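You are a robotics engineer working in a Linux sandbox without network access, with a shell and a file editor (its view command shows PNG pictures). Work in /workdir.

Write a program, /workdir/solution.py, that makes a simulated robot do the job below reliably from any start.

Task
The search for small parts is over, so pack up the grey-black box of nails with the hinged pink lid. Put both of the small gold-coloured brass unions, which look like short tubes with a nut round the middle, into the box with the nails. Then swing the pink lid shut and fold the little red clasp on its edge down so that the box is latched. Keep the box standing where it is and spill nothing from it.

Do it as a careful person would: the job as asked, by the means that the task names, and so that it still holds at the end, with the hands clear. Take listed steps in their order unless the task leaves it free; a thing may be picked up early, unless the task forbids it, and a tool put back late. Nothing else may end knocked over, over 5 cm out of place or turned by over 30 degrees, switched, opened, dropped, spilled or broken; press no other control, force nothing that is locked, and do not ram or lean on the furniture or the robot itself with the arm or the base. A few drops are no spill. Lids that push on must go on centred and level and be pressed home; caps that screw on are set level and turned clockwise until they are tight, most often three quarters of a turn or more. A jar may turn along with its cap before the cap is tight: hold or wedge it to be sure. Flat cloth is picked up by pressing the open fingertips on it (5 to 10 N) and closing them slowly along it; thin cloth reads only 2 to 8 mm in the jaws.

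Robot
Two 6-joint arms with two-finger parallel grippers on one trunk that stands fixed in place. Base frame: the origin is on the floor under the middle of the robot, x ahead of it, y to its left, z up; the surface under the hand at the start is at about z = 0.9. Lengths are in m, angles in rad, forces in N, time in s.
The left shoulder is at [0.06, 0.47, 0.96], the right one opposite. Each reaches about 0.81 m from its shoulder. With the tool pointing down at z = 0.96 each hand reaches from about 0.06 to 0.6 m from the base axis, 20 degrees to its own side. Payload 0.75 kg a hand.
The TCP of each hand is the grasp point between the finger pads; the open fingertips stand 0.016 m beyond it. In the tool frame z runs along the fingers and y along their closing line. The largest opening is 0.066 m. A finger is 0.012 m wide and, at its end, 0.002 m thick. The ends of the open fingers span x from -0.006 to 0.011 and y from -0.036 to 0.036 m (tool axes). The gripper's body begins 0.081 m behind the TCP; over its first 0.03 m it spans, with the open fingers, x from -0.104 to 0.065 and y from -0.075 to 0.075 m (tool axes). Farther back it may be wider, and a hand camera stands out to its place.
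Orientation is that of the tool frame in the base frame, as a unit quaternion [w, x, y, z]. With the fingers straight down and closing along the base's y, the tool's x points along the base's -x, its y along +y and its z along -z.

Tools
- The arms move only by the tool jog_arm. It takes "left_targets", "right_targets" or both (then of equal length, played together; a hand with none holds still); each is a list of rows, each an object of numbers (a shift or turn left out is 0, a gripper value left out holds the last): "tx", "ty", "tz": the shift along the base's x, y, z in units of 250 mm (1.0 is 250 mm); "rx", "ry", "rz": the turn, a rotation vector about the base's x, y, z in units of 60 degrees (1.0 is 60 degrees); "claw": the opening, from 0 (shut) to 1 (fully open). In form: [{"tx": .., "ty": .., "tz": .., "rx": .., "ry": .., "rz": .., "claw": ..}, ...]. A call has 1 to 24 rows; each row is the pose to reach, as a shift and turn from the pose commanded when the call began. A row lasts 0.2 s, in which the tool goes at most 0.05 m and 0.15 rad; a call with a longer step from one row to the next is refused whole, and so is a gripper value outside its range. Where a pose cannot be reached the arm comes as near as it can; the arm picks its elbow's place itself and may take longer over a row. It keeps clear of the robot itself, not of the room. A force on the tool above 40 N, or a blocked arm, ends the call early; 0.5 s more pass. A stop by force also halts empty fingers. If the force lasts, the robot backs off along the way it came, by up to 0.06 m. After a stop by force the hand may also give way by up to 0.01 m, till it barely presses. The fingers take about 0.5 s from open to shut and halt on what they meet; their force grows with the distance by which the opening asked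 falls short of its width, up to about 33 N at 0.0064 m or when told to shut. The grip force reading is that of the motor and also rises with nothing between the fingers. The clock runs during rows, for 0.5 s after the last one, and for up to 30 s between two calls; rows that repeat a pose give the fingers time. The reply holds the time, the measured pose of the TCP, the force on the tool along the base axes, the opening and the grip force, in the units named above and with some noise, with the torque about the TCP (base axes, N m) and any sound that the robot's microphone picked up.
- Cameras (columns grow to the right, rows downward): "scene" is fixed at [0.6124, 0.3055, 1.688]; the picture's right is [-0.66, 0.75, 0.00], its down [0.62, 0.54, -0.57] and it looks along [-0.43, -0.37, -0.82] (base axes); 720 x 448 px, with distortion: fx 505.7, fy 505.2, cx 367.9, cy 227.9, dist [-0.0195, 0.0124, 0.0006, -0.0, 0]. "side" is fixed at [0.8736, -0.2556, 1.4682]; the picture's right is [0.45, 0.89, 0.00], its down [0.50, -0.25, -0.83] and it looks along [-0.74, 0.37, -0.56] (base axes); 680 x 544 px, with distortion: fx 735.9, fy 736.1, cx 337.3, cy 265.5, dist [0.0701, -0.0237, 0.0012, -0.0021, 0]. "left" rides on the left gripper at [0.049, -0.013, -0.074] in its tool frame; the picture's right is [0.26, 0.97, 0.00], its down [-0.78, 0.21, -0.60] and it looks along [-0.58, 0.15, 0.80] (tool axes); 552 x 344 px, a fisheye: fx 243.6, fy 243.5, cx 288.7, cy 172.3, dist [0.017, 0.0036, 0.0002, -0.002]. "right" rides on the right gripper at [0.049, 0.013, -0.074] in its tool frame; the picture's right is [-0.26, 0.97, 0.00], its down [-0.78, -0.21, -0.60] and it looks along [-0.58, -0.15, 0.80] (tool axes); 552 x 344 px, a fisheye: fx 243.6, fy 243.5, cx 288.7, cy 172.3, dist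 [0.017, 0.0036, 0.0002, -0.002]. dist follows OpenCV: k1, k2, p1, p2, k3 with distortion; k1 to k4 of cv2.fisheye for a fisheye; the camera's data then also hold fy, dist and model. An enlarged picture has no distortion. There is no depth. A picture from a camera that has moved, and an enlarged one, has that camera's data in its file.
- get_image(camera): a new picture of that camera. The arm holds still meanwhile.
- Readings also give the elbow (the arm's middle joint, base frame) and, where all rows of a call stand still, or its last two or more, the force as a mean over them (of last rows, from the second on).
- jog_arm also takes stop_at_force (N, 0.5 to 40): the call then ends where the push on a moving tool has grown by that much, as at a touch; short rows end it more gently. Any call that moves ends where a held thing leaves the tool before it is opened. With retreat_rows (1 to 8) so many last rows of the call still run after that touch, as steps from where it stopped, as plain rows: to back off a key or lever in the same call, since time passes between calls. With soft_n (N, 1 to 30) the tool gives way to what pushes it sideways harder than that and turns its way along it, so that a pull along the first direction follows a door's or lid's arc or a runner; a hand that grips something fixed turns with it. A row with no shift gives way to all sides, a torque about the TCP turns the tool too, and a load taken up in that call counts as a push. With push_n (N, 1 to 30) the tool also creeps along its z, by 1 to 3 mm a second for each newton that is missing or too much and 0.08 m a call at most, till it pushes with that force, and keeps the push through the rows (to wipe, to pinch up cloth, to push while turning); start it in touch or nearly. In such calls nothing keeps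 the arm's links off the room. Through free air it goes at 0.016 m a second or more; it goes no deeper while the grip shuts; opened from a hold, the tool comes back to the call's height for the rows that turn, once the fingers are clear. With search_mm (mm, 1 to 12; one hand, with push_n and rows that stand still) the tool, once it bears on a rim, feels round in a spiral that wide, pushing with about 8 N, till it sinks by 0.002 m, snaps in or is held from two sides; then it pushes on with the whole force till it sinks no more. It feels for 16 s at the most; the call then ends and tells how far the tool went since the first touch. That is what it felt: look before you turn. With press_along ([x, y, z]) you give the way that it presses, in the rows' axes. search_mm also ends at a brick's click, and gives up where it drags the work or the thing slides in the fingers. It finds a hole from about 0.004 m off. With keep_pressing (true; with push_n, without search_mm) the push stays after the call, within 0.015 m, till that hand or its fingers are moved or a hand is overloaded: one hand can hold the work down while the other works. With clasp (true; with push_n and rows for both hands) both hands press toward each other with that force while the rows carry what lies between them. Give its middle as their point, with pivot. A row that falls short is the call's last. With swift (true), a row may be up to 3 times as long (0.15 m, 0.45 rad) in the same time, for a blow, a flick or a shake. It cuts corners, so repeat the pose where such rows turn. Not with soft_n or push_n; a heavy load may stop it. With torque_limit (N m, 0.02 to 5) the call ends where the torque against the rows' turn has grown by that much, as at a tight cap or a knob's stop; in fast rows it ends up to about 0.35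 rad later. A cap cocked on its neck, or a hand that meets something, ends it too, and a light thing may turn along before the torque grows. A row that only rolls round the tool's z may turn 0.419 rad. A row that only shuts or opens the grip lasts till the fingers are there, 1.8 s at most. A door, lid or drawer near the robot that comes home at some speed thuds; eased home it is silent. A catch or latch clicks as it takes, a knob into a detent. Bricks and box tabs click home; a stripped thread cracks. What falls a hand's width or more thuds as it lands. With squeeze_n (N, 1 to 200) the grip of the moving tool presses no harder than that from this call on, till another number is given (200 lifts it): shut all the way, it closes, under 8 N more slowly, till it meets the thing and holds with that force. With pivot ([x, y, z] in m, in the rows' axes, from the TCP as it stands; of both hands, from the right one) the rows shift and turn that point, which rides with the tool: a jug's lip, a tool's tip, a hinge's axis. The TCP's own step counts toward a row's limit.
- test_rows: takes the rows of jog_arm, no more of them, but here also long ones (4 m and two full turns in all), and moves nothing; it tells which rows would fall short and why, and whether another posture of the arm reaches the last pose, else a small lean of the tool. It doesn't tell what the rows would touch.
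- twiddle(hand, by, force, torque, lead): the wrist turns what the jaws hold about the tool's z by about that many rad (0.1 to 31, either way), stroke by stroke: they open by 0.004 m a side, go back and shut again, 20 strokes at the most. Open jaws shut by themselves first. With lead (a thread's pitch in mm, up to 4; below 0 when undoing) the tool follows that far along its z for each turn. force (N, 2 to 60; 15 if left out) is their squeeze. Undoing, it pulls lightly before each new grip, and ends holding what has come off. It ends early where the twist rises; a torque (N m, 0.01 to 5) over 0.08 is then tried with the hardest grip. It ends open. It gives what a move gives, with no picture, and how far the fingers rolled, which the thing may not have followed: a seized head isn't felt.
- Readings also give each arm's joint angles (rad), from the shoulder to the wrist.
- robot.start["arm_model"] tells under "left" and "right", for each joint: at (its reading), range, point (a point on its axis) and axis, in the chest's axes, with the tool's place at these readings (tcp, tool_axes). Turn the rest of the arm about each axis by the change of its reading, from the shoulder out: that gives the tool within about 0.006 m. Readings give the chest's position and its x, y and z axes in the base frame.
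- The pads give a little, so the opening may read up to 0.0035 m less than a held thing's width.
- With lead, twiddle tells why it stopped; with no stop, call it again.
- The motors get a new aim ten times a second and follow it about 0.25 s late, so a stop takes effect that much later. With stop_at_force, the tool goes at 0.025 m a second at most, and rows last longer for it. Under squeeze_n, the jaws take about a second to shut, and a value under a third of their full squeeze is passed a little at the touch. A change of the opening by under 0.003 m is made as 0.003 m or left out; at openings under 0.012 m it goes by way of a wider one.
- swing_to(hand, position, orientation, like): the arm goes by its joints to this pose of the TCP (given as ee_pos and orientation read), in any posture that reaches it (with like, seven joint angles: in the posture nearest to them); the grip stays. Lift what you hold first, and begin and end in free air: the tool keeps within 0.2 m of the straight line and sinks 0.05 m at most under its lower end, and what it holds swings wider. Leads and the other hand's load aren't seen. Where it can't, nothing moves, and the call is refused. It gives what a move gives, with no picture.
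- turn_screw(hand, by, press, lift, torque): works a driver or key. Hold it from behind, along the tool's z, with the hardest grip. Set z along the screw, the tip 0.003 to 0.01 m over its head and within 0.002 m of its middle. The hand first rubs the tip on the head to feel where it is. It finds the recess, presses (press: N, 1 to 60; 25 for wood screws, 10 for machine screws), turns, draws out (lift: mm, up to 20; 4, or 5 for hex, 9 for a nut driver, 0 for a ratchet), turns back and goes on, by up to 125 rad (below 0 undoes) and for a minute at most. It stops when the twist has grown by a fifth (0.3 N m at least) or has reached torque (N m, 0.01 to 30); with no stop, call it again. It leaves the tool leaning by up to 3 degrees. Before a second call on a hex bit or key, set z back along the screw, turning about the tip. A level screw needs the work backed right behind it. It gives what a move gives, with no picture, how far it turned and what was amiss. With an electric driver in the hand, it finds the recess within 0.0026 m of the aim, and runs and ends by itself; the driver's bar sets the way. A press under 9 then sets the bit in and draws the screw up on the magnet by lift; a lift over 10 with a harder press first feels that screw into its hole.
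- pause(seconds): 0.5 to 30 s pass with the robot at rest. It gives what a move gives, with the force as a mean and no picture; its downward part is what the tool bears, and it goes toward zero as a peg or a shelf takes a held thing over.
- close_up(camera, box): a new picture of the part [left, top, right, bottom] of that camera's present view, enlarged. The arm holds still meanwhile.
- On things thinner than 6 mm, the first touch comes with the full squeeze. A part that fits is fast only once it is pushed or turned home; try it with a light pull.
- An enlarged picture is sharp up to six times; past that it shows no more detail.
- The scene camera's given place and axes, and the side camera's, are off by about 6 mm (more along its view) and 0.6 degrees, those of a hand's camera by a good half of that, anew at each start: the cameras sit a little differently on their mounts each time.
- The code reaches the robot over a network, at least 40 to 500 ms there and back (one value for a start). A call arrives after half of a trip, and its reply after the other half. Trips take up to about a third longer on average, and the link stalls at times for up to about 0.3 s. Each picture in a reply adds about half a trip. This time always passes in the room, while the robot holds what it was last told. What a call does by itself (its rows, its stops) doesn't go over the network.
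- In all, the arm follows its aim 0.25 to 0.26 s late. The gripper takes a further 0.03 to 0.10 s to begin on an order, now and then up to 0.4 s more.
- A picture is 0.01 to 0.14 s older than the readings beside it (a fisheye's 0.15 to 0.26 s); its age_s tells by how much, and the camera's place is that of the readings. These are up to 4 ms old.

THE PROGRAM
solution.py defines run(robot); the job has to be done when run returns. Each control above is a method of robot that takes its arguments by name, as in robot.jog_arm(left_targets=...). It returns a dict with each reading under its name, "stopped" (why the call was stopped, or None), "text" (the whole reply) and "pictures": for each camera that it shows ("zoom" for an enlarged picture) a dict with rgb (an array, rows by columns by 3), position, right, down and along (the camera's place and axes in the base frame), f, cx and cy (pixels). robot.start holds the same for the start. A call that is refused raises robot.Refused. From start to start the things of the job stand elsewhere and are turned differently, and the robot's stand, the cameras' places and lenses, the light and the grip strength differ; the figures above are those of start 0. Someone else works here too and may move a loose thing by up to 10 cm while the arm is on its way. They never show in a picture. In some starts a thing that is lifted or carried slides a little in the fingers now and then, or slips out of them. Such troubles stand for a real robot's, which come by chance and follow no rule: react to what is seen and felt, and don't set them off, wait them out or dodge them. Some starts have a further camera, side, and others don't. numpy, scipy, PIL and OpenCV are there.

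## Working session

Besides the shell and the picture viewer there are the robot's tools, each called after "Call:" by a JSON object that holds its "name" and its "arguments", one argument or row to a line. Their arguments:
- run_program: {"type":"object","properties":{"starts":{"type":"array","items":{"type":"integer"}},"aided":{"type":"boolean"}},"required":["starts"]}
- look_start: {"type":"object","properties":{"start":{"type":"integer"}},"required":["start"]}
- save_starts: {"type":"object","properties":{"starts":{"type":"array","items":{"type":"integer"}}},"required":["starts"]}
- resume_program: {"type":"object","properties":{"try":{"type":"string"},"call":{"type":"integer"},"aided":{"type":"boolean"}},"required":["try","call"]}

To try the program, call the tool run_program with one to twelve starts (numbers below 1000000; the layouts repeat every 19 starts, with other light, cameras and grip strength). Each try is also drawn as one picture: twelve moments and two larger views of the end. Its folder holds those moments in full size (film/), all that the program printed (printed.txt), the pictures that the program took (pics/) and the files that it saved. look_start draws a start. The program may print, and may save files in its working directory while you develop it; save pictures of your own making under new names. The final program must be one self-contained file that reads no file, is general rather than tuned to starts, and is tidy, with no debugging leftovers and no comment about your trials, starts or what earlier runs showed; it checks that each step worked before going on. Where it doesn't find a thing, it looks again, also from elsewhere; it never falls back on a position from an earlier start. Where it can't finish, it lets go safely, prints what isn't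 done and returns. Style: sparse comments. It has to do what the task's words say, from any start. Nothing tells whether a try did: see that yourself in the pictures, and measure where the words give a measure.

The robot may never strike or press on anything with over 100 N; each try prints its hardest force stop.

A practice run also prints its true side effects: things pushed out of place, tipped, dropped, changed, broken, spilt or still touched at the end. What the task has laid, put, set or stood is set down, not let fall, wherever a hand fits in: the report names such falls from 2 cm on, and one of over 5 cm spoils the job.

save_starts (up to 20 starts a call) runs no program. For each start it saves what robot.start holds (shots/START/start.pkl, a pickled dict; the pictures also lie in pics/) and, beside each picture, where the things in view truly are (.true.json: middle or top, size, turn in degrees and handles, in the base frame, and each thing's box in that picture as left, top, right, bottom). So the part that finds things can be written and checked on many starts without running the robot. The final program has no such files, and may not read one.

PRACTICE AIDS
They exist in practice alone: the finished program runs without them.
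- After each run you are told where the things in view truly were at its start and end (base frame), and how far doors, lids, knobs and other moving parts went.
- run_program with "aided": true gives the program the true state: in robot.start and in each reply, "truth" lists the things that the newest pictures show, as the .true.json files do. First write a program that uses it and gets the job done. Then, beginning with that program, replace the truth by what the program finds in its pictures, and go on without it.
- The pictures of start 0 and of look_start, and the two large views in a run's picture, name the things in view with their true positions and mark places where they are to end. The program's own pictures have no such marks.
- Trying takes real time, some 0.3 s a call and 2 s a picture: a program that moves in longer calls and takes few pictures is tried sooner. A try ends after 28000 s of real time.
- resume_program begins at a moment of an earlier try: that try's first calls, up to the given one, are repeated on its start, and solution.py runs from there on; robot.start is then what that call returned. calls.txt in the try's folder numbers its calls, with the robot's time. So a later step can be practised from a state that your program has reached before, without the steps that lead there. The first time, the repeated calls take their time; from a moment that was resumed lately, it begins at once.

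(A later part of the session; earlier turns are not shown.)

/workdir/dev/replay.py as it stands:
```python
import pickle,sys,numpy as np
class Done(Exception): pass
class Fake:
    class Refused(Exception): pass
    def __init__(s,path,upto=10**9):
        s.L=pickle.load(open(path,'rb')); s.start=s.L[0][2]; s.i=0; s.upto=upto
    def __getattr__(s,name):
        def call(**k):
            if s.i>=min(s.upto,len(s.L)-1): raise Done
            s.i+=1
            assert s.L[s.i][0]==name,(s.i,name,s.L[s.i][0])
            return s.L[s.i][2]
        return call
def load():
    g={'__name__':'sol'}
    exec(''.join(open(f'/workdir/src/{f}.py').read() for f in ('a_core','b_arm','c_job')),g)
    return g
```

```bash
cd /workdir && cat src/c_job.py
```

```text
# ---------------------------------------------------------------- the job

def cheapest(options, extra_cost):
    """The option with the lowest total, from (cost, option) pairs; extra_cost is slow and never negative."""
    best, lowest = None, np.inf
    for cost, option in sorted(options, key=lambda pair: pair[0]):
        if cost >= lowest:
            break
        cost += extra_cost(option)
        if cost < lowest:
            best, lowest = option, cost
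    return best, lowest


def leaning(arm, p, yaw, tilt):
    """A hand that points down, tilted away from its shoulder; at yaw 0 its camera faces the shoulder."""
    sideways = unit(np.cross(UP, p - arm.base))
    return rot(-sideways * tilt) @ frame(-UP, rot(UP * yaw) @ sideways)


def tip_height(R, opening):
    """How high the point between the fingertips is when their lowest corner touches down."""
    return 0.005 * abs(R[2, 0]) + opening / 2 * abs(R[2, 1])


class Job(Body):
    def __init__(self, robot):
        super().__init__(robot)
        self.inside, self.delivered = [], 0
        self.taken_from = self.load = None

    def crowding(self, poses, opening, load=(), gap=gap_to_box):
        """Cost of the hand's nearness to the bench and the box; infinite if it would touch."""
        worst, parts = 0.0, (np.vstack([*finger_points(opening), *load]), palm_points())
        for p, R in poses:
            fingers, palm = (self.belief.to_box(p + points @ R.T) for points in parts)
            room = min(gap(fingers, self.lid_angle), gap_to_box(palm, self.lid_angle) - 0.006, palm[:, 2].min() - 0.018)
            if room < 0.003:
                return np.inf
            worst = max(worst, np.interp(room, [0.003, 0.005, 0.014], [2.3, 0.9, 0]))
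        return worst

    def nearest_arm(self, p):
        return min(self.arms, key=lambda arm: np.linalg.norm(arm.shoulder - p))

    def other(self, arm):
        return self.arms[arm is self.arms[0]]

    def in_box(self, p, margin=0.0):
        return np.all(np.abs(self.belief.to_box(p)[:2]) < BODY[:2] - margin)

    # Finding things

    def viewpoint(self, arm, targets, distance, closing=None, wanted=None):
        """A pose that points the hand at one of the targets, with the wanted points in sight."""
        options = []
        for target, yaw, tilt in itertools.product(targets, angles(-135, 135, 15), angles(0, 50, 5)):
            R = leaning(arm, target, yaw, tilt)
            off = 0.1 * abs(yaw) if closing is None else 2 * (1 - R[:, 1] @ closing)
            options.append((tilt + off, (target - distance * R[:, 2], R)))

        def extra_cost(pose):
            cost = arm.strain([pose])
            if cost < np.inf:
                cost += self.crowding([pose], MAX_OPENING) + (0 if wanted is None else 6 * arm.unseen(wanted, *pose))
            return cost

        return cheapest(options, extra_cost)[0]

    def find_box(self, views=()):
        views = list(views) + [self.picture(name) for name in self.fixed]
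        for angle in (self.lid_angle, LID_OPEN):
            found = locate_box(views, self.bench, angle)
            if found is not None:
                x, y, yaw = found
                if angle == 0 and np.cos(yaw - self.belief.x[27]) < 0:
                    yaw += np.pi
                self.belief.put_box(x, y, yaw)
                return True
        return False

    def study_box(self, arm, distance=0.14, closing=Y):
        """Looks at the box from above, and searches for it anew if it is not where it was."""
        self.park(self.other(arm))
        belief = self.belief
        for attempt in range(5):
            wanted = box_edges(0.3 * UP, self.lid_angle)[0]
            if self.lid_angle == 0:
                wanted = np.vstack([wanted] + [CLASP + [-0.02, 0, -0.015]] * 40)
            targets = belief.to_base([[x, y, 0.03] for x in (-0.03, -0.01, 0.01) for y in (-0.015, 0.015)])
            pose = self.viewpoint(arm, targets, distance + 0.015 * attempt,
                                  belief.box()[1] @ closing, belief.to_base(wanted))
            if pose is not None:
                self.travel(arm, *pose, None if self.holds(arm) else MAX_OPENING, tolerance=None)
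                view, found = self.look(arm, 80)
                if found:
                    return view
            if attempt % 2:
                self.park(arm)
                self.find_box()
                belief.doubt_arm(arm.first)
            else:
                belief.box_may_have_moved(0.008)
        raise Trouble(f"the {arm.side} hand's camera cannot make out the box")

    def survey(self):
        """Finds the box, and calibrates both arms on it."""
        self.park(*self.arms)
        found = self.find_box([View(self.robot.start["pictures"][name], self.gains[name]) for name in self.fixed])
        for arm in self.arms:
            pose = not found and self.viewpoint(arm, [np.array([0.4, 0.3 * arm.base[1], self.bench])], 0.22, Y)
            if pose:
                self.travel(arm, *pose, MAX_OPENING, tolerance=None)
                view = self.picture(arm.side)
                self.park(arm)
                found = self.find_box([view])
        if not found:
            raise Trouble("the box was not found")
        for arm in self.arms:
            self.study_box(arm, 0.19)
            self.study_box(arm, 0.13, np.sign(arm.base[1]) * X)

    def count_inside(self, arm):
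        """Finds the unions in the box as dense patches of brass on a millimetre grid over the nails."""
        view, self.inside = self.study_box(arm), []
        points = self.belief.to_base(np.mgrid[-42:43, -100:101, 18:19].reshape(3, -1).T / 1000)
        points = points[sample(view.gold(), view.project(points), 0) > 0]
        while len(points):
            patch = max(cKDTree(points).query_ball_point(points, 0.01), key=len)
            if len(patch) < 60:
                break
            self.inside.append(points[patch].mean(0))
            points = points[np.linalg.norm(points - self.inside[-1], axis=1) > 0.014]

    def loose_spots(self, view, doubt):
        spots = [s for s in gold_spots(view, self.bench + 0.006) if s.doubt < doubt and not self.in_box(s.middle)]
        return [s for s in spots if np.linalg.norm(s.middle - self.belief.box()[0]) < 0.5]

    def leads(self):
        """Places where a union may lie: first by the fixed cameras, then by a sweep with the hands."""
        self.park(*self.arms)
        spots = [s for name in self.fixed for s in self.loose_spots(self.picture(name), 3)]
        yield from sorted(spots, key=lambda s: s.doubt + 3 * np.linalg.norm(s.middle - self.belief.box()[0]))
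        for y, x in itertools.product((0.17, -0.17, 0, 0.33, -0.33), (-0.05, 0.11)):
            target = self.belief.box()[0] + [x, y, 0]
            arm = self.nearest_arm(target)
            pose = self.viewpoint(arm, [target], 0.2, Y)
            if pose is not None:
                self.park(self.other(arm))
                self.travel(arm, *pose, MAX_OPENING, tolerance=None)
                yield from self.loose_spots(self.look(arm)[0], 2)

    def spot_near(self, arm, p, within):
        spots = [s for s in self.loose_spots(self.look(arm)[0], 2.5) if np.linalg.norm(s.middle - p) < within]
        return min(spots, key=lambda s: np.linalg.norm(s.middle - p) + 0.01 * s.doubt, default=None)

    def find_union(self):
        tried = []
        for lead in self.leads():
            arm = self.nearest_arm(lead.middle)
            pose = self.viewpoint(arm, [lead.middle], 0.11)
            if pose is None or any(np.linalg.norm(lead.middle - p) < 0.015 for p in tried):
                continue
            tried.append(lead.middle)
            self.park(self.other(arm))
            self.travel(arm, *pose, MAX_OPENING, tolerance=None)
            spot = self.spot_near(arm, lead.middle, 0.14)
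            if spot is not None and spot.doubt < 1.5:
                return spot
        return None

    # The unions

    def grasp_poses(self, spot, R):
        z = R[:, 2]
        p = spot.middle + 0.0045 * z / -z[2]
        p[2] = self.bench + tip_height(R, 0.024)
        return (p + z * (self.bench + CARRY_HEIGHT - p[2]) / z[2], R), (p, R)

    def plan_grasp(self, spot, current=None):
        options = []
        for arm, quarter, skew, tilt, lean, spare in itertools.product(
                self.arms, range(4), (0, 0.2, -0.2), angles(-45, 20, 5), (0, 0.12, -0.12), (0.022, 0.012)):
            R = frame(-UP, rot(UP * (quarter * np.pi / 2 + skew)) @ spot.axis) @ rot(Y * tilt) @ rot(X * lean)
            lengthwise = quarter % 2 == 0
            cost = tilt ** 2 + 0.7 * lengthwise + 1.5 * abs(skew) + 4 * abs(lean) + 60 * (0.022 - spare)
            if current is not None:
                cost += 0.5 * np.linalg.norm(R - current.pose()[1]) if arm is current else 1.5
            if np.linalg.norm(spot.middle - 0.216 * R[:, 2] - arm.shoulder) < 0.575:
                options.append((cost, (arm, R, spare + (UNION_LENGTH if lengthwise else UNION_WIDTH))))

        def extra_cost(option):
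            arm, R, opening = option
            hover, low = self.grasp_poses(spot, R)
            cost = self.crowding([hover] + between(hover, low, 0.02), opening)
            return cost + arm.strain([hover, low]) if cost < np.inf else cost

        return cheapest(options, extra_cost)[0]

    def pick(self, spot):
        """Returns the arm that holds the union, or None."""
        arm = None
        for _ in range(4):
            plan = self.plan_grasp(spot, arm)
            if plan is None:
                raise Trouble("a union lies where no hand can take it")
            arm, R, opening = plan
            self.park(self.other(arm))
            hover = self.grasp_poses(spot, R)[0]
            self.travel(arm, *hover, opening)
            before, spot = spot, self.spot_near(arm, spot.middle, 0.14)
            if spot is None:
                return None
            if np.linalg.norm(spot.middle - before.middle) < 0.008 and abs(spot.axis @ before.axis) > 0.97:
                break
        else:
            return None
        hover, low = self.taken_from = self.grasp_poses(spot, R)
        self.load = (union_points(spot) - low[0]) @ R
        near = (low[0] + 0.36 * (hover[0] - low[0]), R)
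        if self.move(arm, [hover, near], 0.01, 0.002) and self.touch_down(arm, low):
            self.grip(arm, 0)
            if self.holds(arm):
                height = tip_height(R, arm.opening)
                self.belief.learn(lambda x: arm.pose(x=x)[0][2] - height - x[26], 0.0012)
                if self.move(arm, [hover], 0.008, 0.004) and self.holds(arm):
                    return arm
        self.let_go(arm, opening)
        self.belief.doubt_arm(arm.first)
        self.count_inside(arm)
        return None

    def touch_down(self, arm, pose):
        """Sets the fingertips lightly on the bench. False if they meet something well above it."""
        going = self.move(arm, [pose], 0.004, free=False)
        for _ in range(4):
            if not going or arm.force[2] > 9.5:
                break
            going = self.press(arm, 0.003)
        return going and arm.pose()[0][2] - pose[0][2] < 0.008

    def holds(self, arm):
        return arm.claw == 0 and 0.004 < arm.opening < UNION_LENGTH + 0.005

    def let_go(self, arm, opening):
        self.grip(arm, opening)
        p, R = arm.pose()
        rise, way = self.bench + CARRY_HEIGHT + 0.01 - p[2], UP if self.in_box(p) else -R[:, 2]
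        if rise > 0:
            self.move(arm, [(p + way * rise / way[2], R)], 0.01)

    def plan_carry(self, arm, p, R):
        """A low way from here to this pose in the box that passes beside the lid, and its cost."""
        start = arm.pose()
        x, y, _ = self.belief.to_box(start[0])
        beside = np.sign(y) * (BODY[1] + 0.045)
        routes = ((0, []), (0.2, [[0, beside, CARRY_HEIGHT]]),
                  (0.4, [[x, beside, CARRY_HEIGHT], [0, beside, CARRY_HEIGHT]]), (5, [[x, y, 0.09], [0, 0, 0.09]]))

        def way(vias):
            points = [self.belief.to_base(via) for via in vias] + [p + UP * (self.bench + CARRY_HEIGHT - p[2])]
            spin = rotvec(R @ start[1].T) / len(points)
            return [(point, rot(spin * (i + 1)) @ start[1]) for i, point in enumerate(points)] + [(p, R)]

        def crowding(poses):
            return self.crowding(poses, arm.opening + 0.008, self.load, gap_to_walls)

        def extra_cost(way):
            poses = [pose for a, b in zip([start] + way, way) for pose in between(a, b, 0.02, 0.3)]
            cost = crowding(poses)
            return cost + arm.strain([start] + poses) if cost < np.inf else cost

        if crowding([(p, R)]) == np.inf or arm.strain([(p, R)]) == np.inf:
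            return None, np.inf
        return cheapest([(detour, way(vias)) for detour, vias in routes], extra_cost)

    def plan_drop(self, arm):
        """Chooses a free place and the pose that leaves the union the shortest fall there."""
        options, R0 = [], arm.pose()[1]
        points = np.vstack([*finger_points(arm.opening + 0.006), self.load])
        for (x, y, risk), inset in itertools.product(PLACES, (0, 0.002, 0.004, 0.006, 0.009, 0.014)):
            p = self.belief.to_base([x + inset, y, RELEASE_HEIGHT])
            taken = sum(max(0, 0.022 - np.linalg.norm((p - q)[:2])) for q in self.inside)
            cost = risk + 1000 * taken + 200 * inset + 30 * np.linalg.norm(p - arm.shoulder)
            for yaw, tilt in itertools.product(angles(-150, 150, 15), angles(0, 40, 5)):
                R = leaning(arm, p, yaw, tilt)
                middle = R @ self.load.mean(0)
                height = middle[2] - (points @ R[2]).min()
                pose = p + height * UP - middle, R
                options.append((cost + 200 * height + tilt ** 2 + 0.3 * np.linalg.norm(R - R0), pose))
        pose = cheapest(options, lambda pose: self.plan_carry(arm, *pose)[1])[0]
        return pose and self.plan_carry(arm, *pose)[0]

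    def lower(self, arm, p, R):
        """Goes down in ever shorter stages, each making up for the error of the last, unless it meets something."""
        for height in (0.026, 0.013, 0.005, 0):
            goal = p + height * UP
            if arm.pose()[0][2] > goal[2] + 0.001:
                if not self.move(arm, [(goal, R)], CREEP) or arm.pose()[0][2] > goal[2] + 0.004 + 0.4 * height:
                    return

    def load_has_slid(self, arm, view):
        """Looks whether the union has slid along its length in the fingers, and takes that in."""
        view.p, view.R = arm.camera_on_hand(self.belief.x)
        _, _, stats, centres = cv2.connectedComponentsWithStats(view.gold())
        slides = np.linspace(-0.012, 0.012, 25)[:, None] * unit(self.load[-1] - self.load[5])
        misses = np.linalg.norm(view.project(self.load.mean(0) + slides)[:, None] - centres[1:], axis=2)
        miss = np.min(misses, 1, initial=12, where=stats[1:, 4] > 300)
        slide = slides[np.argmin(np.hypot(miss / 2, np.linalg.norm(slides, axis=1) / 0.005))]
        self.load = self.load + slide
        return np.linalg.norm(slide) > 0.0025

    def deliver(self, arm):
        belief, width = self.belief, arm.opening
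        for last_try in (False, False, True):
            way = self.plan_drop(arm)
            if way is None:
                raise Trouble("there is no way to carry a union into the box")
            place, R = belief.to_box(way[-1][0]), way[-1][1]
            if not (self.move(arm, way[:-1], 0.015, 0.004) and self.holds(arm)):
                break
            view, found = self.look(arm, 10, 0.55)
            if last_try or found and not self.load_has_slid(arm, view):
                self.lower(arm, belief.to_base(place), R)
                break
            if not found:
                self.study_box(arm)
        self.delivered += bool(self.in_box(arm.pose()[0], 0.012))
        self.let_go(arm, width + 0.006)

    def pack(self):
        for _ in range(10):
            if min(len(self.inside), self.delivered) >= 2:
                return
            spot = self.find_union()
            if spot is None:
                break
            arm = self.pick(spot)
            if arm is not None:
                self.deliver(arm)
                self.count_inside(arm)
        if len(self.inside) < 2 and (spot is not None or self.delivered < 2):
            raise Trouble(f"only {len(self.inside)} of the two unions got into the box")

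    # The lid

    def lid_sweep(self, side, dip, swing, flip):
        """Poses and openings that take one end of the lid loosely between the fingers and carry it over."""
        box_R = self.belief.box()[1]
        inward = rot(UP * swing * side) @ (-side * Y)
        z, raised = inward * np.cos(dip) - UP * np.sin(dip), inward * np.sin(dip) + UP * np.cos(dip)
        level = side * np.cross(raised, z)
        # Bearing of the working fingertip from the hinge, roll, opening, and which finger works.
        keys = np.array([[196, 50, 0.052, 1], [140, 30, 0.042, 1], [95, 0, 0.032, 1],
                         [55, -15, 0.032, -1], [7, -50, 0.052, -1]])
        poses, openings = [], []
        for s in np.interp(np.linspace(196, 7, 33), keys[::-1, 0], np.arange(len(keys))[::-1]):
            bearing, roll, opening, finger = (np.interp(s, range(len(keys)), column) for column in keys.T)
            apart = level * np.cos(np.radians(roll)) - raised * np.sin(np.radians(roll))
            tip = swung(HINGE - 0.067 * X, np.radians(bearing)) + side * Y * (BODY[1] - 0.011)
            poses.append((self.belief.to_base(tip - finger * apart * opening / 2), box_R @ frame(z, flip * apart)))
            openings.append(opening)
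        return poses, openings, box_R @ (side * Y)

    def plan_lid(self):
        options = []
        for arm, side, dip, swing, flip in itertools.product(
                self.arms, (1, -1), (0.65, 0.75, 0.85), (0, 0.2, -0.2, 0.4), (1, -1)):
            options.append((abs(dip - 0.75) + abs(swing) + 2 * (side < 0), (arm, side, dip, swing, flip)))

        def extra_cost(option):
            poses = self.lid_sweep(*option[1:])[0][::4]
            lowest = min((p + palm_points() @ R.T)[:, 2].min() for p, R in poses) - self.bench
            return option[0].strain(poses) + 20 * max(0, 0.04 - lowest)

        return cheapest(options, extra_cost)[0]

    def swing_lid(self, arm, poses, openings, outward):
        p, R = poses[0]
        self.travel(arm, p + 0.045 * outward + 0.015 * UP, R, openings[0], 0.003)
        self.lid_touched, self.heard = True, ""
        going = self.move(arm, [(p + 0.02 * outward, R)], 0.008, 0.002) and self.move(arm, [(p, R)], 0.004)
        for i in range(1, len(poses), 21):
            # A thud means that the lid has got away and is down already.
            if going and "thud" not in self.heard:
                going = self.follow({arm: arm.path(poses[i:i + 21], 1, 1)}, openings=openings[i:i + 21], squeeze_n=8)
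        p, R = arm.pose()
        if p[2] > poses[-1][0][2] + 0.005:
            self.move(arm, [(p + 0.012 * UP, R), (p + 0.045 * outward + 0.02 * UP, R)], 0.004)
        else:
            p = poses[-1][0] - 0.004 * UP
            self.move(arm, [(p + 0.007 * outward, R), (p + 0.016 * outward, R)], CREEP / 2)
            self.move(arm, [(p + 0.045 * outward + 0.02 * UP, R)], 0.008)

    def shut_lid(self):
        for _ in range(2):
            plan = self.plan_lid()
            if plan is None:
                break
            arm, *way = plan
            self.study_box(arm)
            if self.lid_angle != 0:
                self.swing_lid(arm, *self.lid_sweep(*way))
                self.belief.box_may_have_moved(0.004)
                self.study_box(arm)
            if self.lid_angle == 0:
                return
        raise Trouble("the lid is not shut")

    # The clasp

    def pinch_pose(self, R, point, opening):
        """The hand's pose with its lower fingertip at this point of the box."""
        return self.belief.to_base(point) + R[:, 1] * np.sign(R[2, 1]) * opening / 2, R

    def plan_pinch(self, slope):
        options = []
        for arm, flip, lean in itertools.product(self.arms, (1, -1), (0, 0.2, -0.2, 0.4, -0.4)):
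            R = self.belief.box()[1] @ rot(-Y * slope) @ frame(-UP, flip * X) @ rot(Y * lean)
            options.append((2 * abs(lean), (arm, R)))

        def extra_cost(option):
            arm, R = option
            return arm.strain([self.pinch_pose(R, CLASP + [-0.02, 0, z], 0.06) for z in (0.05, 0, -0.03)])

        return cheapest(options, extra_cost)[0]

    def pinch_clasp(self, arm, R):
        """One finger folds the clasp; the other bears on the lid, so that the squeeze snaps the clasp home."""
        opening, self.heard = 0.056, ""
        points = [CLASP + rot(Y * angle) @ [-0.003, 0, -0.018] for angle in np.radians([85, 60, 42, 25])]
        points.append([-0.055, 0, LID_TOP - opening * abs(R[2, 1])])
        arc = [self.pinch_pose(R, point, opening) for point in points]
        self.travel(arm, arc[0][0] + 0.025 * UP, R, opening)
        going = (self.move(arm, [(arc[0][0] + 0.005 * UP, R)], 0.008, 0.002)
                 and self.move(arm, arc, CREEP, free=False) and self.press(arm, 0.009))
        for squeeze in (7, 10, 13, 17, 22, 27, 33):
            if going and "click" not in self.heard:
                going = np.linalg.norm(arm.force) > 30 or self.press(arm, 0.002)
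                self.grip(arm, 0.04, squeeze)
        # A slack grip would be wedged open with a jolt while the hand still presses down.
        self.grip(arm, arm.opening - 0.002, 3)
        p, R = arm.pose()
        self.ease(arm, arm.aims(arm.path([(p + 0.003 * UP, R)], 1))[-1])
        self.grip(arm, opening)
        self.move(arm, [(p - 0.05 * R[:, 2], R)], 0.008)
        self.belief.box_may_have_moved(0.004)

    def clasp_angle(self, arm):
        """How far the clasp stands off the wall, in degrees."""
        view = self.study_box(arm, 0.12)
        degrees = np.arange(-20, 71)
        ends = [[CLASP + rot(Y * np.radians(a)) @ [-0.004, y, -0.022] for y in (-0.005, 0, 0.005)] for a in degrees]
        r, g, _ = view.colours(0.5)
        redness = sample(r - g, view.project(self.belief.to_base(ends))).mean(1)
        return degrees[redness > redness.max() / 2].max() if redness.max() > 30 else np.inf

    def latch(self):
        clicked = False
        for slope in np.radians([26, 28, 23, 26]):
            plan = self.plan_pinch(slope)
            if plan is None:
                break
            self.study_box(plan[0], 0.12)
            if self.lid_angle != 0:
                self.shut_lid()
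                continue
            self.pinch_clasp(*plan)
            clicked |= "click" in self.heard
            if self.clasp_angle(plan[0]) < (9 if clicked else 4):
                return
        raise Trouble("the clasp is not latched")

    # The whole

    def withdraw(self):
        """Puts back what a hand still holds, and takes both hands away."""
        for arm in filter(self.holds, self.arms):
            hover, low = self.taken_from
            self.travel(arm, *hover)
            self.touch_down(arm, low)
            self.let_go(arm, arm.opening + 0.012)
        self.park(*self.arms)

    def attempt(self, step):
        try:
            step()
        except (Trouble, self.robot.Refused) as trouble:
            print("Held up:", trouble)
            return False
        return True

    def achieve(self, step):
        for _ in range(2):
            if self.attempt(step):
                return True
            self.attempt(self.withdraw)
        return False


def run(robot):
    job = Job(robot)
    steps = [("find the box", job.survey), ("put both unions into the box", job.pack), ("shut the lid", job.shut_lid),
             ("latch the clasp", job.latch), ("take the hands away", job.withdraw)]
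    while steps and job.achieve(steps[0][1]):
        steps.pop(0)
    if steps:
        print("Not done:", ", ".join(name for name, _ in steps))
    else:
        print("Both unions are in the box, and the box is shut and latched.")
```

```bash
cd /workdir && cat dev/plandrop.py; cat dev/dbg.py; cat dev/wrap.py; ls runs | tail -8
```

```text
# offline: plan_drop for all layouts with true poses
import sys; sys.path.insert(0,'dev')
from replay import *
import json,glob,time
g=load(); globals().update(g)
if len(sys.argv)>1: exec(sys.argv[1],g)
class R0:
    Refused=Exception
    def __init__(s,st): s.start=st
for n in range(209,228):
    st=pickle.load(open(f'shots/{n}/start.pkl','rb')); T=json.load(open(glob.glob(f'shots/{n}/pics/*scene*.true.json')[0])); T=T['things'] if isinstance(T,dict) else T
    b=[t for t in T if t['name']=='nail box'][0]; job=Job(R0(st)); job.belief.put_box(*b['centre'][:2],0); out=f"{n%19} {b['centre'][0]:.2f},{b['centre'][1]:.2f}"
    us=sorted([t for t in T if 'union' in t['name']],key=lambda u:u["centre"][1]*(-1)**n)
    for u in us:
        a=np.radians(u['yaw']); spot=Spot(np.array([*u['centre'][:2],0.906]),np.array([np.cos(a),np.sin(a),0]),0)
        arm,R,op=job.plan_grasp(spot); hover,low=job.grasp_poses(spot,R); job.load=(union_points(spot)-low[0])@R
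        arm.q=arm.solve(*hover); arm.opening=0.011 if op<0.036 else 0.022
        t=time.time(); way=job.plan_drop(arm); t=time.time()-t
        if way is None: out+=' NONE'; continue
        p,Q=way[-1]; L=job.belief.to_box(p+job.load@Q.T); c=L.mean(0); ax=unit(L[6:].mean(0)-L[:6].mean(0))
        room=gap_to_walls(job.belief.to_box(p+np.vstack([*finger_points(arm.opening+.006),job.load])@Q.T),LID_OPEN)
        out+=f" | {arm.side[0]} pick{np.degrees(np.arccos(-R[2,2])):.0f} op{op*1e3:.0f} U{(c*1e3).round().astype(int).tolist()} yaw{np.degrees(np.arctan2(ax[1],ax[0]))%180:.0f} dip{np.degrees(np.arcsin(abs(ax[2]))):.0f} t{np.degrees(np.arccos(-Q[2,2])):.0f} room{room*1e3:.0f} {t:.1f}s".replace(', ',',')
        job.inside.append(job.belief.to_base(c))
    print(out,flush=True)
QUIET=('clasp_angle',)

def _wrapm(cls,name,fmt):
    old=getattr(cls,name)
    def new(self,*a,**k):
        r=old(self,*a,**k)
        try: t=fmt(self,r,*a,**k)
        except Exception as e: t=f'fmt {e!r}'
        if t and (VERBOSE>=0 or name in QUIET): print(f'[{len(self.robot.log)-1}] {name}',t)
        return r
    setattr(cls,name,new)
_mm=lambda v:(np.asarray(v)*1e3).round(1)
_last=[]
_ob=EdgeFit.best
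def _best(s):
    r=_ob(s); _last.append((int(r.good),int(r.visible),float((np.linalg.norm(r.shift[:3])*1e3).round(1)))); return r
EdgeFit.best=_best
def _f(s,r,arm,*a,**k):
    pc=[l for l in s.robot.log if l[0]=='get_image'][-1][2]['pictures'][arm.side]['position']; p,R=arm.chain(arm.q)[:2]
    t=f'{arm.side[0]} {r[1]} {_last} box {_mm(s.belief.x[24:27])} {np.degrees(s.belief.x[27]):.1f}'; _last.clear()
    if VERBOSE<0 and not r[1] and (a or arm.claw==0): print('   LOOK FAILED',t)
    return t
_wrapm(Body,'look',_f)
_wrapm(Job,'spot_near',lambda s,r,*a:r and f'{_mm(r.middle)} {np.degrees(np.arctan2(r.axis[1],r.axis[0]))%180:.0f} doubt {r.doubt:.2f}' or 'none')
def _g(s,r,arm,o,sq=200):
    rr=s.robot.log[-1][2]; p,R=arm.pose(); u=R[:,1]*np.sign(R[2,1])*arm.opening/2
    if s.lid_angle==0: return f'{sq} op {arm.opening} grip {rr[arm.side+"_finger_force"]} Fz {arm.force[2]} C {_mm(s.belief.to_box(p-u))} T {_mm(s.belief.to_box(p+u))}'
    return f'{o:.3f} -> {arm.opening} at {_mm(s.belief.to_box(arm.pose()[0]))}'
_wrapm(Body,'grip',_g)
_wrapm(Job,'count_inside',lambda s,r,arm:str([_mm(s.belief.to_box(p)) for p in s.inside]))
if VERBOSE: _wrapm(Body,'move',lambda s,r,arm,poses,*a,**k:f'{arm.side[0]} to {_mm(s.belief.to_box(poses[-1][0]))} err {_mm(arm.pose()[0]-poses[-1][0])} F {arm.force}')
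_wrapm(Job,'clasp_angle',lambda s,r,arm:str(r))
_wrapm(Job,'touch_down',lambda s,r,arm,pose:f'{r} {arm.side[0]} err {_mm(arm.pose()[0]-pose[0])} F {arm.force} tilt {np.degrees(np.arccos(-pose[1][2,2])):.0f}')
QUIET+=('plan_lid',)
_wrapm(Job,'plan_lid',lambda s,r:r and f'{r[0].side} {r[1:]}' or 'none')
def _tu(s):
    T=s.robot.log[-1][2].get('truth',[]); b=[t for t in T if t['name']=='nail box']
    return [(((np.array(t['centre'])-[*b[0]['centre'][:2],0.9])*1e3).round().astype(int).tolist(),int(t['yaw']%180)) for t in T if 'union' in t['name']] if b else ''
_lg=Job.let_go
def _let_go(s,arm,o):
    p,R=arm.pose(); a=_tu(s); w=arm.opening; _lg(s,arm,o)
    print(f'[{len(s.robot.log)-1}] let_go {arm.side[0]} w{w} at {_mm(s.belief.to_box(p))} tilt {np.degrees(np.arccos(-R[2,2])):.0f} {a} -> {_tu(s)}')
Job.let_go=_let_go
QUIET=('clasp_angle',)
_lhs=Job.load_has_slid
def _lh(s,arm,view):
    a=s.load.mean(0); r=_lhs(s,arm,view)
    if r: print('   slid',_mm(s.load.mean(0)-a))
    return r
Job.load_has_slid=_lh

import pickle as _pk
class _Spy:
    def __init__(s,robot): s._r=robot; s.start=robot.start; s.Refused=robot.Refused; s.log=[('start',{},dict(robot.start))]
    def __getattr__(s,name):
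        def call(**k):
            r=getattr(s._r,name)(**k); s.log.append((name,k,r))
            extra=[l for l in r['text'].split('\n') if l.startswith('heard') or r['stopped'] and not l.startswith(('left','right','chest','time'))]
            if 'truth' in r: (_track if VERBOSE>=0 else _nails)(len(s.log)-1,r['truth'])
            if extra: print('   >>',len(s.log)-1,extra)
            return r
        return call
def _checkpoint(name):
    old=getattr(Job,name)
    def new(s):
        st={'x':s.belief.x,'P':s.belief.P,'arms':[{k:getattr(a,k) for k in ('q','aim','told','claw','opening','force')} for a in s.arms],'start':s.robot.start,'inside':s.inside,'lid_angle':s.lid_angle,'lid_touched':s.lid_touched}
        _pk.dump(st,open(f'state_{name}_{len(s.robot.log)-1}.pkl','wb'))
        return old(s)
    setattr(Job,name,new)
for _n in ('shut_lid','latch'): _checkpoint(_n)
_run=run
def run(robot):
    np.set_printoptions(suppress=True,linewidth=200,precision=4)
    spy=_Spy(robot)
    try:
        if 'STATE' in globals():
            st=_pk.load(open(STATE,'rb')); spy.start=st['start']; job=Job(spy)
            spy.log*=int(STATE.split('_')[-1][:-4])+1
            job.belief.x,job.belief.P=st['x'],st['P']
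            for a,d in zip(job.arms,st['arms']): a.__dict__.update(d)
            for k in ('inside','lid_angle','lid_touched'): setattr(job,k,st[k])
            stage(job)
        else: _run(spy)
    finally: _pk.dump(spy.log,open('log.pkl','wb'))
def snap(job,tag,cam='side',half=0.13):
    v=job.picture(cam); c=v.project(job.belief.to_base([0.02,0,0.04])); h=half*v.f[0]/np.linalg.norm(job.belief.box()[0]-v.p)
    r=job.robot.close_up(camera=cam,box=[int(c[0]-1.3*h),int(c[1]-h),int(c[0]+1.3*h),int(c[1]+h)])
    cv2.imwrite(f'snap_{tag}.png',r['pictures']['zoom']['rgb'][...,::-1])

def dump_things(job,tag,ends=(-1,1),c0=None):
    v=View(job.robot.start['pictures']['scene']); out={}
    for e in ends:
      for yy in ((0.05*e,0.075*e) if e else (0,)):
        for xx in (-0.03,-0.015,0.0,0.015,0.03):
            c=v.project(job.belief.to_base([xx,yy,0.01])); h=4
            try: r=job.robot.close_up(camera='scene',box=[int(c[0]-h),int(c[1]-h),int(c[0]+h),int(c[1]+h)])
            except Exception as ex: print(ex); h=8; r=job.robot.close_up(camera='scene',box=[int(c[0]-h),int(c[1]-h),int(c[0]+h),int(c[1]+h)])
            T=r['truth']; T=T['things'] if isinstance(T,dict) else T
            for th in T: out[(th['name'],tuple(th['centre']))]=th
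    _pk.dump(out,open(f'things_{tag}.pkl','wb')); print(tag,len(out))

_seen={}
def _track(i,T):
    out=[]; ch=[]
    for t in T:
        n,c=t['name'],np.array(t['centre'])
        if 'vice' in n: continue
        if 'now' in t:
            if abs(_seen.get(n,-99)-t['now'])>0.4: out.append(f"{n[9:]} {t['now']}")
            _seen[n]=t['now']; continue
        L=_seen.setdefault(n,[])
        dy=lambda o:abs((o['yaw']-t['yaw']+180)%360-180)
        d=lambda o:np.linalg.norm(np.array(o['centre'])-c)+(dy(o)*3e-4 if 'nail' in n and 'box' not in n else 0)
        o=min(L,key=d,default=None)
        lim=0.007 if n=='rusty nail' else 0.1
        if o is None or d(o)>lim: L.append(dict(t)); continue
        if n=='rusty nail':
            if abs(o['tilt']-t['tilt'])>1: ch.append(abs(o['tilt']-t['tilt']))
        elif np.linalg.norm(np.array(o['centre'])-c)>0.0009 and c[2]<0.93 or dy(o)>0.5 and 'box' in n:
            out.append(f"{n[-4:]} {((c-o['centre'])*1e3).round().astype(int).tolist()}".replace(', ',','))
        o.update(t)
    if ch: out.append(f'ROLL {sorted(ch)[::-1]}')
    if out: print('   T',i,'; '.join(out))

_ref=[[r[1]/1e3,r[2],r[3],r[3],r[1]/1e3,r[2],r[4][0]] for r in _pk.load(open('/workdir/dev/heap.pkl','rb')) if r[0]=='rusty nail']
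def _nails(i,T):
    b=[t for t in T if t['name']=='nail box']
    if not b: return
    b=b[0]; R=rot(UP*np.radians(b['yaw']+90)); out=[]; used=set()
    for t in T:
        if t['name']!='rusty nail': continue
        p=(np.array(t['centre'])-[*b['centre'][:2],0.9])@R; yaw=t['yaw']-b['yaw']-90
        d=lambda r:np.linalg.norm((r[0]-p)*[1,1,2])+3e-4*abs((r[1]-yaw+180)%360-180)+abs(r[6]-t['size'][0])*9
        r=min(_ref,key=d)
        if d(r)>0.012 or p[2]<0.0072: continue
        r[0],r[1]=p,yaw
        if r[2]<16 and (abs(t["tilt"]-r[3])>8 or abs(yaw-r[5])>4.5):
            out.append(f"{(r[4]*1e3).round().astype(int).tolist()} t{r[2]}>{t['tilt']} dy{yaw-r[5]:.0f}".replace(', ',',')); r[3]=t['tilt']; r[5]=yaw
    if out: print('   N',i,' '.join(out))
053_start130
054_start115
054_start116
054_start121
054_start129
054_start145
054_start148
055_start121
```

```bash
cd /workdir && (python3 dev/plandrop.py > /tmp/a.txt &  python3 dev/plandrop.py "PLACES[:2]=[(-0.026,-0.0705,0),(-0.026,-0.040,0)]" > /tmp/b.txt; wait); cat /tmp/a.txt; echo; cat /tmp/b.txt
```

```text
0 0.36,-0.03 | l pick0 op35 U[-22,-35,23] yaw180 dip12 t25 room5 2.9s | r pick0 op35 U[-24,-72,18] yaw8 dip0 t0 room4 0.9s
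1 0.36,-0.03 | r pick0 op35 U[-24,-72,18] yaw8 dip0 t0 room4 1.4s | l pick5 op35 U[-22,-35,22] yaw2 dip17 t25 room5 2.2s
2 0.36,-0.03 | l pick15 op35 U[-22,-35,22] yaw6 dip26 t25 room5 2.2s | r pick0 op35 U[-24,-72,18] yaw8 dip0 t0 room4 0.9s
3 0.36,-0.03 | r pick0 op35 U[-24,-72,18] yaw8 dip0 t0 room4 1.5s | l pick10 op35 U[-22,-35,22] yaw176 dip3 t25 room5 2.0s
4 0.41,-0.08 | l pick0 op35 U[-20,-35,24] yaw170 dip24 t35 room4 3.3s | r pick0 op35 U[-24,-72,18] yaw179 dip0 t0 room4 0.8s
5 0.36,-0.03 | r pick0 op35 U[-24,-72,18] yaw8 dip0 t0 room4 1.6s | l pick0 op35 U[-22,-35,23] yaw180 dip12 t25 room5 1.9s
6 0.36,-0.03 | l pick0 op35 U[-22,-35,23] yaw180 dip12 t25 room5 2.7s | r pick10 op35 U[-24,-72,19] yaw8 dip10 t0 room4 0.9s
7 0.36,-0.03 | r pick0 op35 U[-24,-72,18] yaw8 dip0 t0 room4 1.8s | l pick7 op35 U[-22,-35,21] yaw180 dip12 t25 room5 2.0s
8 0.36,-0.08 | l pick0 op35 U[-20,-35,24] yaw166 dip24 t35 room5 3.4s | r pick0 op35 U[-24,-72,18] yaw4 dip0 t0 room4 0.8s
9 0.36,-0.03 | r pick5 op35 U[-24,-72,18] yaw8 dip5 t0 room4 1.7s | l pick0 op35 U[-22,-35,23] yaw180 dip12 t25 room5 1.7s
10 0.41,-0.08 | l pick35 op35 U[-22,-35,22] yaw144 dip3 t35 room4 3.2s | r pick0 op35 U[-24,-72,18] yaw179 dip0 t0 room5 0.6s
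11 0.36,-0.03 | r pick0 op35 U[-24,-72,18] yaw8 dip0 t0 room4 1.5s | l pick0 op35 U[-22,-35,23] yaw180 dip12 t25 room5 1.7s
12 0.36,-0.08 | l pick10 op35 U[-17,-35,23] yaw162 dip15 t35 room6 2.9s | r pick5 op35 U[-24,-72,18] yaw4 dip5 t0 room4 0.8s
13 0.36,-0.03 | r pick0 op35 U[-24,-72,18] yaw8 dip0 t0 room4 1.4s | l pick0 op35 U[-22,-35,23] yaw180 dip12 t25 room5 1.6s
14 0.36,-0.03 | l pick0 op35 U[-22,-35,23] yaw180 dip12 t25 room5 1.9s | r pick0 op35 U[-24,-72,18] yaw8 dip0 t0 room4 0.7s
15 0.36,-0.03 | r pick40 op35 U[-26,-72,21] yaw173 dip40 t0 room5 2.0s | l pick15 op35 U[-22,-35,22] yaw174 dip2 t25 room5 2.0s
16 0.41,-0.08 | l pick15 op35 U[-20,-35,23] yaw163 dip10 t35 room4 2.6s | r pick0 op35 U[-24,-72,18] yaw179 dip0 t0 room5 0.6s
17 0.36,-0.03 | r pick0 op35 U[-24,-72,18] yaw8 dip0 t0 room4 1.4s | l pick0 op35 U[-22,-35,23] yaw180 dip12 t25 room5 2.1s
18 0.41,-0.08 | l pick35 op35 U[-22,-35,22] yaw155 dip8 t35 room4 3.0s | r pick0 op35 U[-24,-72,18] yaw179 dip0 t0 room4 0.7s

0 0.36,-0.03 | l pick0 op35 U[-22,-40,23] yaw180 dip12 t25 room5 3.0s | r pick0 op35 U[-22,-70,18] yaw8 dip0 t0 room6 1.1s
1 0.36,-0.03 | r pick0 op35 U[-22,-70,18] yaw8 dip0 t0 room6 1.2s | l pick5 op35 U[-22,-40,22] yaw1 dip17 t25 room5 2.2s
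2 0.36,-0.03 | l pick15 op35 U[-22,-40,22] yaw6 dip26 t25 room5 2.3s | r pick0 op35 U[-22,-70,18] yaw8 dip0 t0 room6 1.1s
3 0.36,-0.03 | r pick0 op35 U[-22,-70,18] yaw8 dip0 t0 room6 1.4s | l pick10 op35 U[-22,-40,22] yaw176 dip3 t25 room5 2.1s
4 0.41,-0.08 | l pick0 op35 U[-20,-40,24] yaw170 dip24 t35 room4 3.3s | r pick0 op35 U[-22,-70,18] yaw179 dip0 t0 room6 1.0s
5 0.36,-0.03 | r pick0 op35 U[-22,-70,18] yaw8 dip0 t0 room6 1.4s | l pick0 op35 U[-22,-40,23] yaw180 dip12 t25 room5 2.1s
6 0.36,-0.03 | l pick0 op35 U[-22,-40,23] yaw180 dip12 t25 room5 3.0s | r pick10 op35 U[-22,-70,19] yaw8 dip10 t0 room6 0.9s
7 0.36,-0.03 | r pick0 op35 U[-22,-70,18] yaw8 dip0 t0 room6 1.6s | l pick7 op35 U[-22,-40,21] yaw180 dip12 t25 room5 2.0s
8 0.36,-0.08 | l pick0 op35 U[-20,-40,24] yaw166 dip24 t35 room5 3.4s | r pick0 op35 U[-22,-70,18] yaw4 dip0 t0 room6 0.9s
9 0.36,-0.03 | r pick5 op35 U[-24,-70,18] yaw173 dip5 t0 room5 1.0s | l pick0 op35 U[-22,-40,23] yaw180 dip12 t25 room5 1.8s
10 0.41,-0.08 | l pick35 op35 U[-22,-40,22] yaw144 dip3 t35 room4 3.2s | r pick0 op35 U[-24,-70,18] yaw180 dip0 t0 room5 0.8s
11 0.36,-0.03 | r pick0 op35 U[-22,-70,18] yaw8 dip0 t0 room6 1.4s | l pick0 op35 U[-22,-40,23] yaw180 dip12 t25 room5 1.8s
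12 0.36,-0.08 | l pick10 op35 U[-17,-40,23] yaw162 dip15 t35 room6 3.0s | r pick5 op35 U[-22,-70,18] yaw4 dip5 t0 room6 1.1s
13 0.36,-0.03 | r pick0 op35 U[-22,-70,18] yaw8 dip0 t0 room6 1.2s | l pick0 op35 U[-22,-40,23] yaw180 dip12 t25 room5 1.7s
14 0.36,-0.03 | l pick0 op35 U[-22,-40,23] yaw180 dip12 t25 room5 2.2s | r pick0 op35 U[-22,-70,18] yaw8 dip0 t0 room6 0.8s
15 0.36,-0.03 | r pick40 op35 U[-26,-70,21] yaw174 dip40 t0 room5 2.5s | l pick15 op35 U[-22,-40,22] yaw174 dip2 t25 room5 1.9s
16 0.41,-0.08 | l pick15 op35 U[-20,-40,23] yaw163 dip10 t35 room4 2.6s | r pick0 op35 U[-24,-70,18] yaw180 dip0 t0 room5 0.8s
17 0.36,-0.03 | r pick0 op35 U[-22,-70,18] yaw8 dip0 t0 room6 1.3s | l pick0 op35 U[-22,-40,23] yaw180 dip12 t25 room5 2.1s
18 0.41,-0.08 | l pick35 op35 U[-22,-40,22] yaw155 dip8 t35 room4 3.3s | r pick0 op35 U[-22,-70,18] yaw179 dip0 t0 room6 0.9s
```

```bash
cd /workdir && python3 - <<'E'
import pickle,numpy as np
h=pickle.load(open('dev/heap.pkl','rb'))
for r in h:
    if r[0]=='rusty nail' and r[1][1]<20: print(np.round(r[1]).astype(int).tolist(), round(r[2]), r[3], r[4])
E
grep -h "let_go\|   N \|slid" runs/053_*/printed.txt runs/054_*/printed.txt | cut -c1-200 | head -70
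```

```text
[-26, -63, 6] -87 2 [0.045, 0.006, 0.006]
[-15, -66, 10] -120 46 [0.045, 0.006, 0.006]
[-21, -49, 10] -128 88 [0.05, 0.006, 0.006]
[-17, -64, 6] 91 2 [0.05, 0.006, 0.006]
[-1, -65, 13] 116 4 [0.045, 0.006, 0.006]
[-3, -56, 9] 67 66 [0.05, 0.006, 0.006]
[-11, -56, 6] -82 2 [0.05, 0.006, 0.006]
[6, -62, 13] -69 177 [0.045, 0.006, 0.006]
[-7, -61, 6] -84 2 [0.05, 0.006, 0.006]
[3, -61, 10] -104 32 [0.05, 0.006, 0.006]
[3, -62, 6] 95 2 [0.045, 0.006, 0.006]
[16, -65, 12] 96 5 [0.045, 0.006, 0.006]
[-17, -3, 13] 101 6 [0.05, 0.006, 0.006]
[24, -66, 13] -130 81 [0.05, 0.006, 0.006]
[-29, -4, 6] 89 2 [0.05, 0.006, 0.006]
[-19, 3, 10] 65 12 [0.05, 0.006, 0.006]
[-14, -5, 9] 77 8 [0.045, 0.006, 0.006]
[-19, 1, 6] -85 2 [0.045, 0.006, 0.006]
[-1, 6, 16] -119 18 [0.045, 0.006, 0.006]
[-5, -3, 12] -84 4 [0.05, 0.006, 0.006]
[7, 6, 15] 115 13 [0.045, 0.006, 0.006]
[-9, -2, 9] -105 3 [0.045, 0.006, 0.006]
[21, -53, 13] 68 118 [0.05, 0.006, 0.006]
[21, -2, 16] -76 12 [0.05, 0.006, 0.006]
[32] let_go r w0.0 at [ -37.7 -153.3   -4.6] tilt 0 [([63, 231, 6], 118), ([-70, -200, 6], 92)] -> [([63, 231, 6], 118), ([-70, -200, 6], 92)]
[60] let_go l w0.013 at [-22.1 -73.   16.8] tilt 25 [([-24, -70, 25], 179), ([-70, -200, 6], 92)] -> [([-25, -71, 14], 5), ([-69, -200, 6], 92)]
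[86] let_go r w0.013 at [-21.2 -35.   13.9] tilt 0 [([-25, -71, 14], 5), ([-19, -34, 22], 12)] -> [([-25, -71, 14], 5), ([-24, -37, 14], 8)]
   N 124 [-5,-3,12] t4>2 dy5
   N 128 [-19,3,10] t12>18 dy5
[45] let_go l w0.0228 at [-21.7 -74.9  22.4] tilt 40 [([-21, -74, 25], 61), ([8, -164, 6], 104)] -> [([-30, -73, 13], 75), ([8, -164, 6], 104)]
[70] let_go r w0.0129 at [-21.7 -35.6  13. ] tilt 0 [([-30, -74, 13], 73), ([-21, -37, 19], 6)] -> [([-29, -75, 12], 72), ([-24, -37, 13], 170)]
   N 74 [-1,-65,13] t4>2 dy7
   N 109 [-5,-3,12] t4>3 dy5 [-9,-2,9] t3>2 dy5
   N 114 [-19,3,10] t12>17 dy5
[40] let_go r w0.0128 at [-25.2 -72.4  11.6] tilt 0 [([147, 256, 6], 77), ([-23, -74, 17], 179)] -> [([147, 256, 6], 77), ([-26, -72, 15], 1)]
[66] let_go l w0.0125 at [-19.4 -37.4  16.7] tilt 35 [([-13, -38, 20], 156), ([-26, -72, 15], 2)] -> [([-22, -36, 15], 162), ([-25, -72, 15], 2)]
   N 88 [-17,-3,13] t6>2 dy5
   N 103 [21,-2,16] t12>13 dy-7
   N 105 [-19,3,10] t12>11 dy5
   N 41 [-1,-65,13] t4>3 dy5
[42] let_go l w0.0129 at [-18.2 -73.5  20.8] tilt 40 [([-16, -71, 27], 159), ([49, -241, 6], 112)] -> [([-21, -74, 17], 157), ([49, -241, 6], 112)]
[68] let_go r w0.0129 at [-21.5 -35.3  13.1] tilt 0 [([-21, -74, 17], 157), ([-20, -36, 20], 7)] -> [([-21, -75, 17], 157), ([-26, -36, 13], 177)]
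   N 105 [-5,-3,12] t4>2 dy5
   N 106 [-19,3,10] t12>17 dy5
[43] let_go l w0.0131 at [-21.8 -74.3  19.5] tilt 25 [([-22, -71, 26], 174), ([147, -107, 6], 111)] -> [([-25, -72, 16], 177), ([148, -107, 6], 111)]
[76] let_go r w0.0116 at [-22.9 -35.3  17.5] tilt 0 [([-25, -71, 15], 6), ([-13, -35, 16], 12)] -> [([-25, -71, 15], 6), ([-14, -35, 16], 14)]
   N 99 [7,6,15] t13>34 dy4
   N 100 [21,-2,16] t12>58 dy-4
[40] let_go l w0.013 at [-18.  -38.5  23.4] tilt 35 [([-19, -36, 28], 178), ([45, -153, 6], 54)] -> [([-19, -36, 15], 163), ([45, -153, 6], 54)]
[70] let_go r w0.013 at [-24.1 -72.7  12.5] tilt 0 [([-19, -36, 15], 163), ([-20, -75, 18], 178)] -> [([-19, -36, 15], 163), ([-25, -73, 16], 1)]
   N 115 [-19,3,10] t12>17 dy5
   N 37 [-17,-3,13] t6>18 dy3
   N 38 [-17,-3,13] t6>6 dy0
[39] let_go r w0.0124 at [-22.6 -34.2  12.5] tilt 0 [([26, 253, 6], 48), ([-20, -36, 19], 175)] -> [([26, 253, 6], 48), ([-26, -34, 15], 174)]
[68] let_go l w0.0128 at [-21.  -74.9  21.7] tilt 26 [([-23, -70, 27], 0), ([-26, -34, 15], 174)] -> [([-26, -72, 15], 4), ([-25, -34, 14], 174)]
   N 108 [-5,-3,12] t4>2 dy5
   N 38 [-5,-3,12] t4>34 dy6 [-19,3,10] t12>22 dy2 [-9,-2,9] t3>52 dy5
[39] let_go l w0.0128 at [-22.3 -37.1  18.3] tilt 25 [([-23, -34, 23], 7), ([104, -194, 6], 1)] -> [([-24, -37, 14], 167), ([104, -194, 6], 1)]
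[66] let_go r w0.0128 at [-11.9 -72.3  12.9] tilt 0 [([-23, -37, 14], 167), ([-10, -72, 20], 67)] -> [([-26, -36, 13], 159), ([-19, -74, 14], 62)]
   N 91 [21,-2,16] t12>62 dy-5
   N 109 [-19,3,10] t12>23 dy5
   N 38 [-5,-3,12] t4>4 dy5 [-9,-2,9] t3>43 dy3
[39] let_go l w0.0113 at [-22.9 -34.1  15. ] tilt 20 [([-24, -31, 22], 179), ([137, -183, 6], 62)] -> [([-26, -35, 14], 8), ([137, -183, 6], 62)]
[67] let_go r w0.0128 at [-10.9 -71.7  12.7] tilt 0 [([-26, -35, 14], 8), ([-9, -71, 20], 53)] -> [([-26, -35, 13], 8), ([-19, -68, 14], 49)]
   N 88 [-9,-2,9] t3>75 dy1 [7,6,15] t13>35 dy5
   N 95 [-5,-3,12] t4>16 dy3
   N 96 [-19,3,10] t12>21 dy3
   N 97 [21,-2,16] t12>60 dy-5
   N 100 [-17,-3,13] t6>25 dy-2
[42] let_go l w0.0116 at [-21.7 -36.4  15.7] tilt 20 [([-20, -33, 21], 175), ([147, -107, 6], 111)] -> [([-22, -38, 14], 171), ([147, -107, 6], 111)]
[75] let_go r w0.0131 at [-24.9 -72.4  18. ] tilt 0 [([-22, -38, 14], 172), ([-20, -74, 19], 174)] -> [([-21, -38, 14], 171), ([-21, -76, 16], 159)]
   N 118 [21,-2,16] t12>13 dy-7
[40] let_go l w0.0133 at [-16.1 -38.2  22. ] tilt 35 [([-14, -35, 29], 162), ([48, -241, 6], 112)] -> [([-27, -35, 14], 148), ([48, -241, 6], 112)]
[67] let_go r w0.0133 at [-23.8 -73.4  11.6] tilt 0 [([-27, -35, 14], 148), ([-22, -73, 19], 4)] -> [([-26, -35, 14], 148), ([-25, -72, 16], 6)]
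   N 107 [21,-2,16] t12>14 dy-5
[40] let_go l w0.0128 at [-20.9 -36.8  18.9] tilt 20 [([-20, -35, 25], 175), ([147, -107, 6], 111)] -> [([-19, -39, 14], 172), ([148, -107, 6], 111)]
   slid [ 3.8 -0.  -3.2]
   N 69 [-1,-65,13] t4>20 dy2
[72] let_go r w0.0112 at [-20.7 -70.2  18. ] tilt 1 [([-19, -39, 14], 171), ([-19, -71, 17], 8)] -> [([-19, -39, 14], 171), ([-19, -71, 16], 7)]
   N 95 [-1,-65,13] t4>41 dy-1
   N 96 [-19,3,10] t12>22 dy2
```

```bash
cd /workdir && cat dev/replay.py; cat dev/held3.py 2>/dev/null | head -30; ls dev
```

```text
import pickle,sys,numpy as np
class Done(Exception): pass
class Fake:
    class Refused(Exception): pass
    def __init__(s,path,upto=10**9):
        s.L=pickle.load(open(path,'rb')); s.start=s.L[0][2]; s.i=0; s.upto=upto
    def __getattr__(s,name):
        def call(**k):
            if s.i>=min(s.upto,len(s.L)-1): raise Done
            s.i+=1
            assert s.L[s.i][0]==name,(s.i,name,s.L[s.i][0])
            return s.L[s.i][2]
        return call
def load():
    g={'__name__':'sol'}
    exec(''.join(open(f'/workdir/src/{f}.py').read() for f in ('a_core','b_arm','c_job')),g)
    return g
import sys; sys.path.insert(0,'dev')
from replay import *
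g=load(); globals().update(g)
D=pickle.load(open('dev/heldA.pkl','rb'))+pickle.load(open('dev/heldB.pkl','rb'))
for d in D:
    class A: camera_on_hand=staticmethod(lambda x:d['cam'])
    j=Job.__new__(Job); j.belief=Belief(); j.load=d['load']; ax=unit(j.load[-1]-j.load[5])
    r=j.load_has_slid(A,View(d['pic'],d['gains'])); r2=j.load_has_slid(A,View(d['pic'],d['gains']))
    print(d['run'],d['side'][0],r,r2,'est %.0f true %.0f'%((j.load-d['load'])[0]@ax*1e3,(d['true']-d['load'].mean(0))@ax*1e3),((d['true']-j.load.mean(0))*1e3).round())
MODE
STATE
avg.pkl
base.py
clasp.py
clasp2.py
dbg.py
det.py
dump.py
dump2.py
e1.py
e2.py
e3.py
e4.py
e5.py
e6.py
e7.py
e8.py
err.pkl
evcast.py
evspots.py
fits.pkl
gmap.py
heap.pkl
heap.py
held.py
held2.py
held3.py
heldA.pkl
heldB.pkl
ins.pkl
ins.py
ins2.py
ins3.py
insA.pkl
insB.pkl
insC.pkl
insD.pkl
mask.py
mkset.py
mkspots.py
n1.py
nails.py
nails2.py
o_A.py
o_C.py
o_rel.py
ov.py
par.pkl
pin.py
plandrop.py
prof.py
replay.py
set.pkl
show.py
slide.py
spA.pkl
spB.pkl
t1.py
t10.py
t11.py
t12.py
t13.py
t14.py
t15.py
t2.py
t3.py
t4.py
t5.py
t6.py
t7.py
t8.py
t9.py
tmpcore.py
top.py
tr.py
u1.py
u2.py
u3.py
u4.py
u5.py
u6.py
u7.py
u7.sh
u8.py
vis.py
wrap.py
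x_fast.py
x_map.py
x_st.py
x_top.py
```

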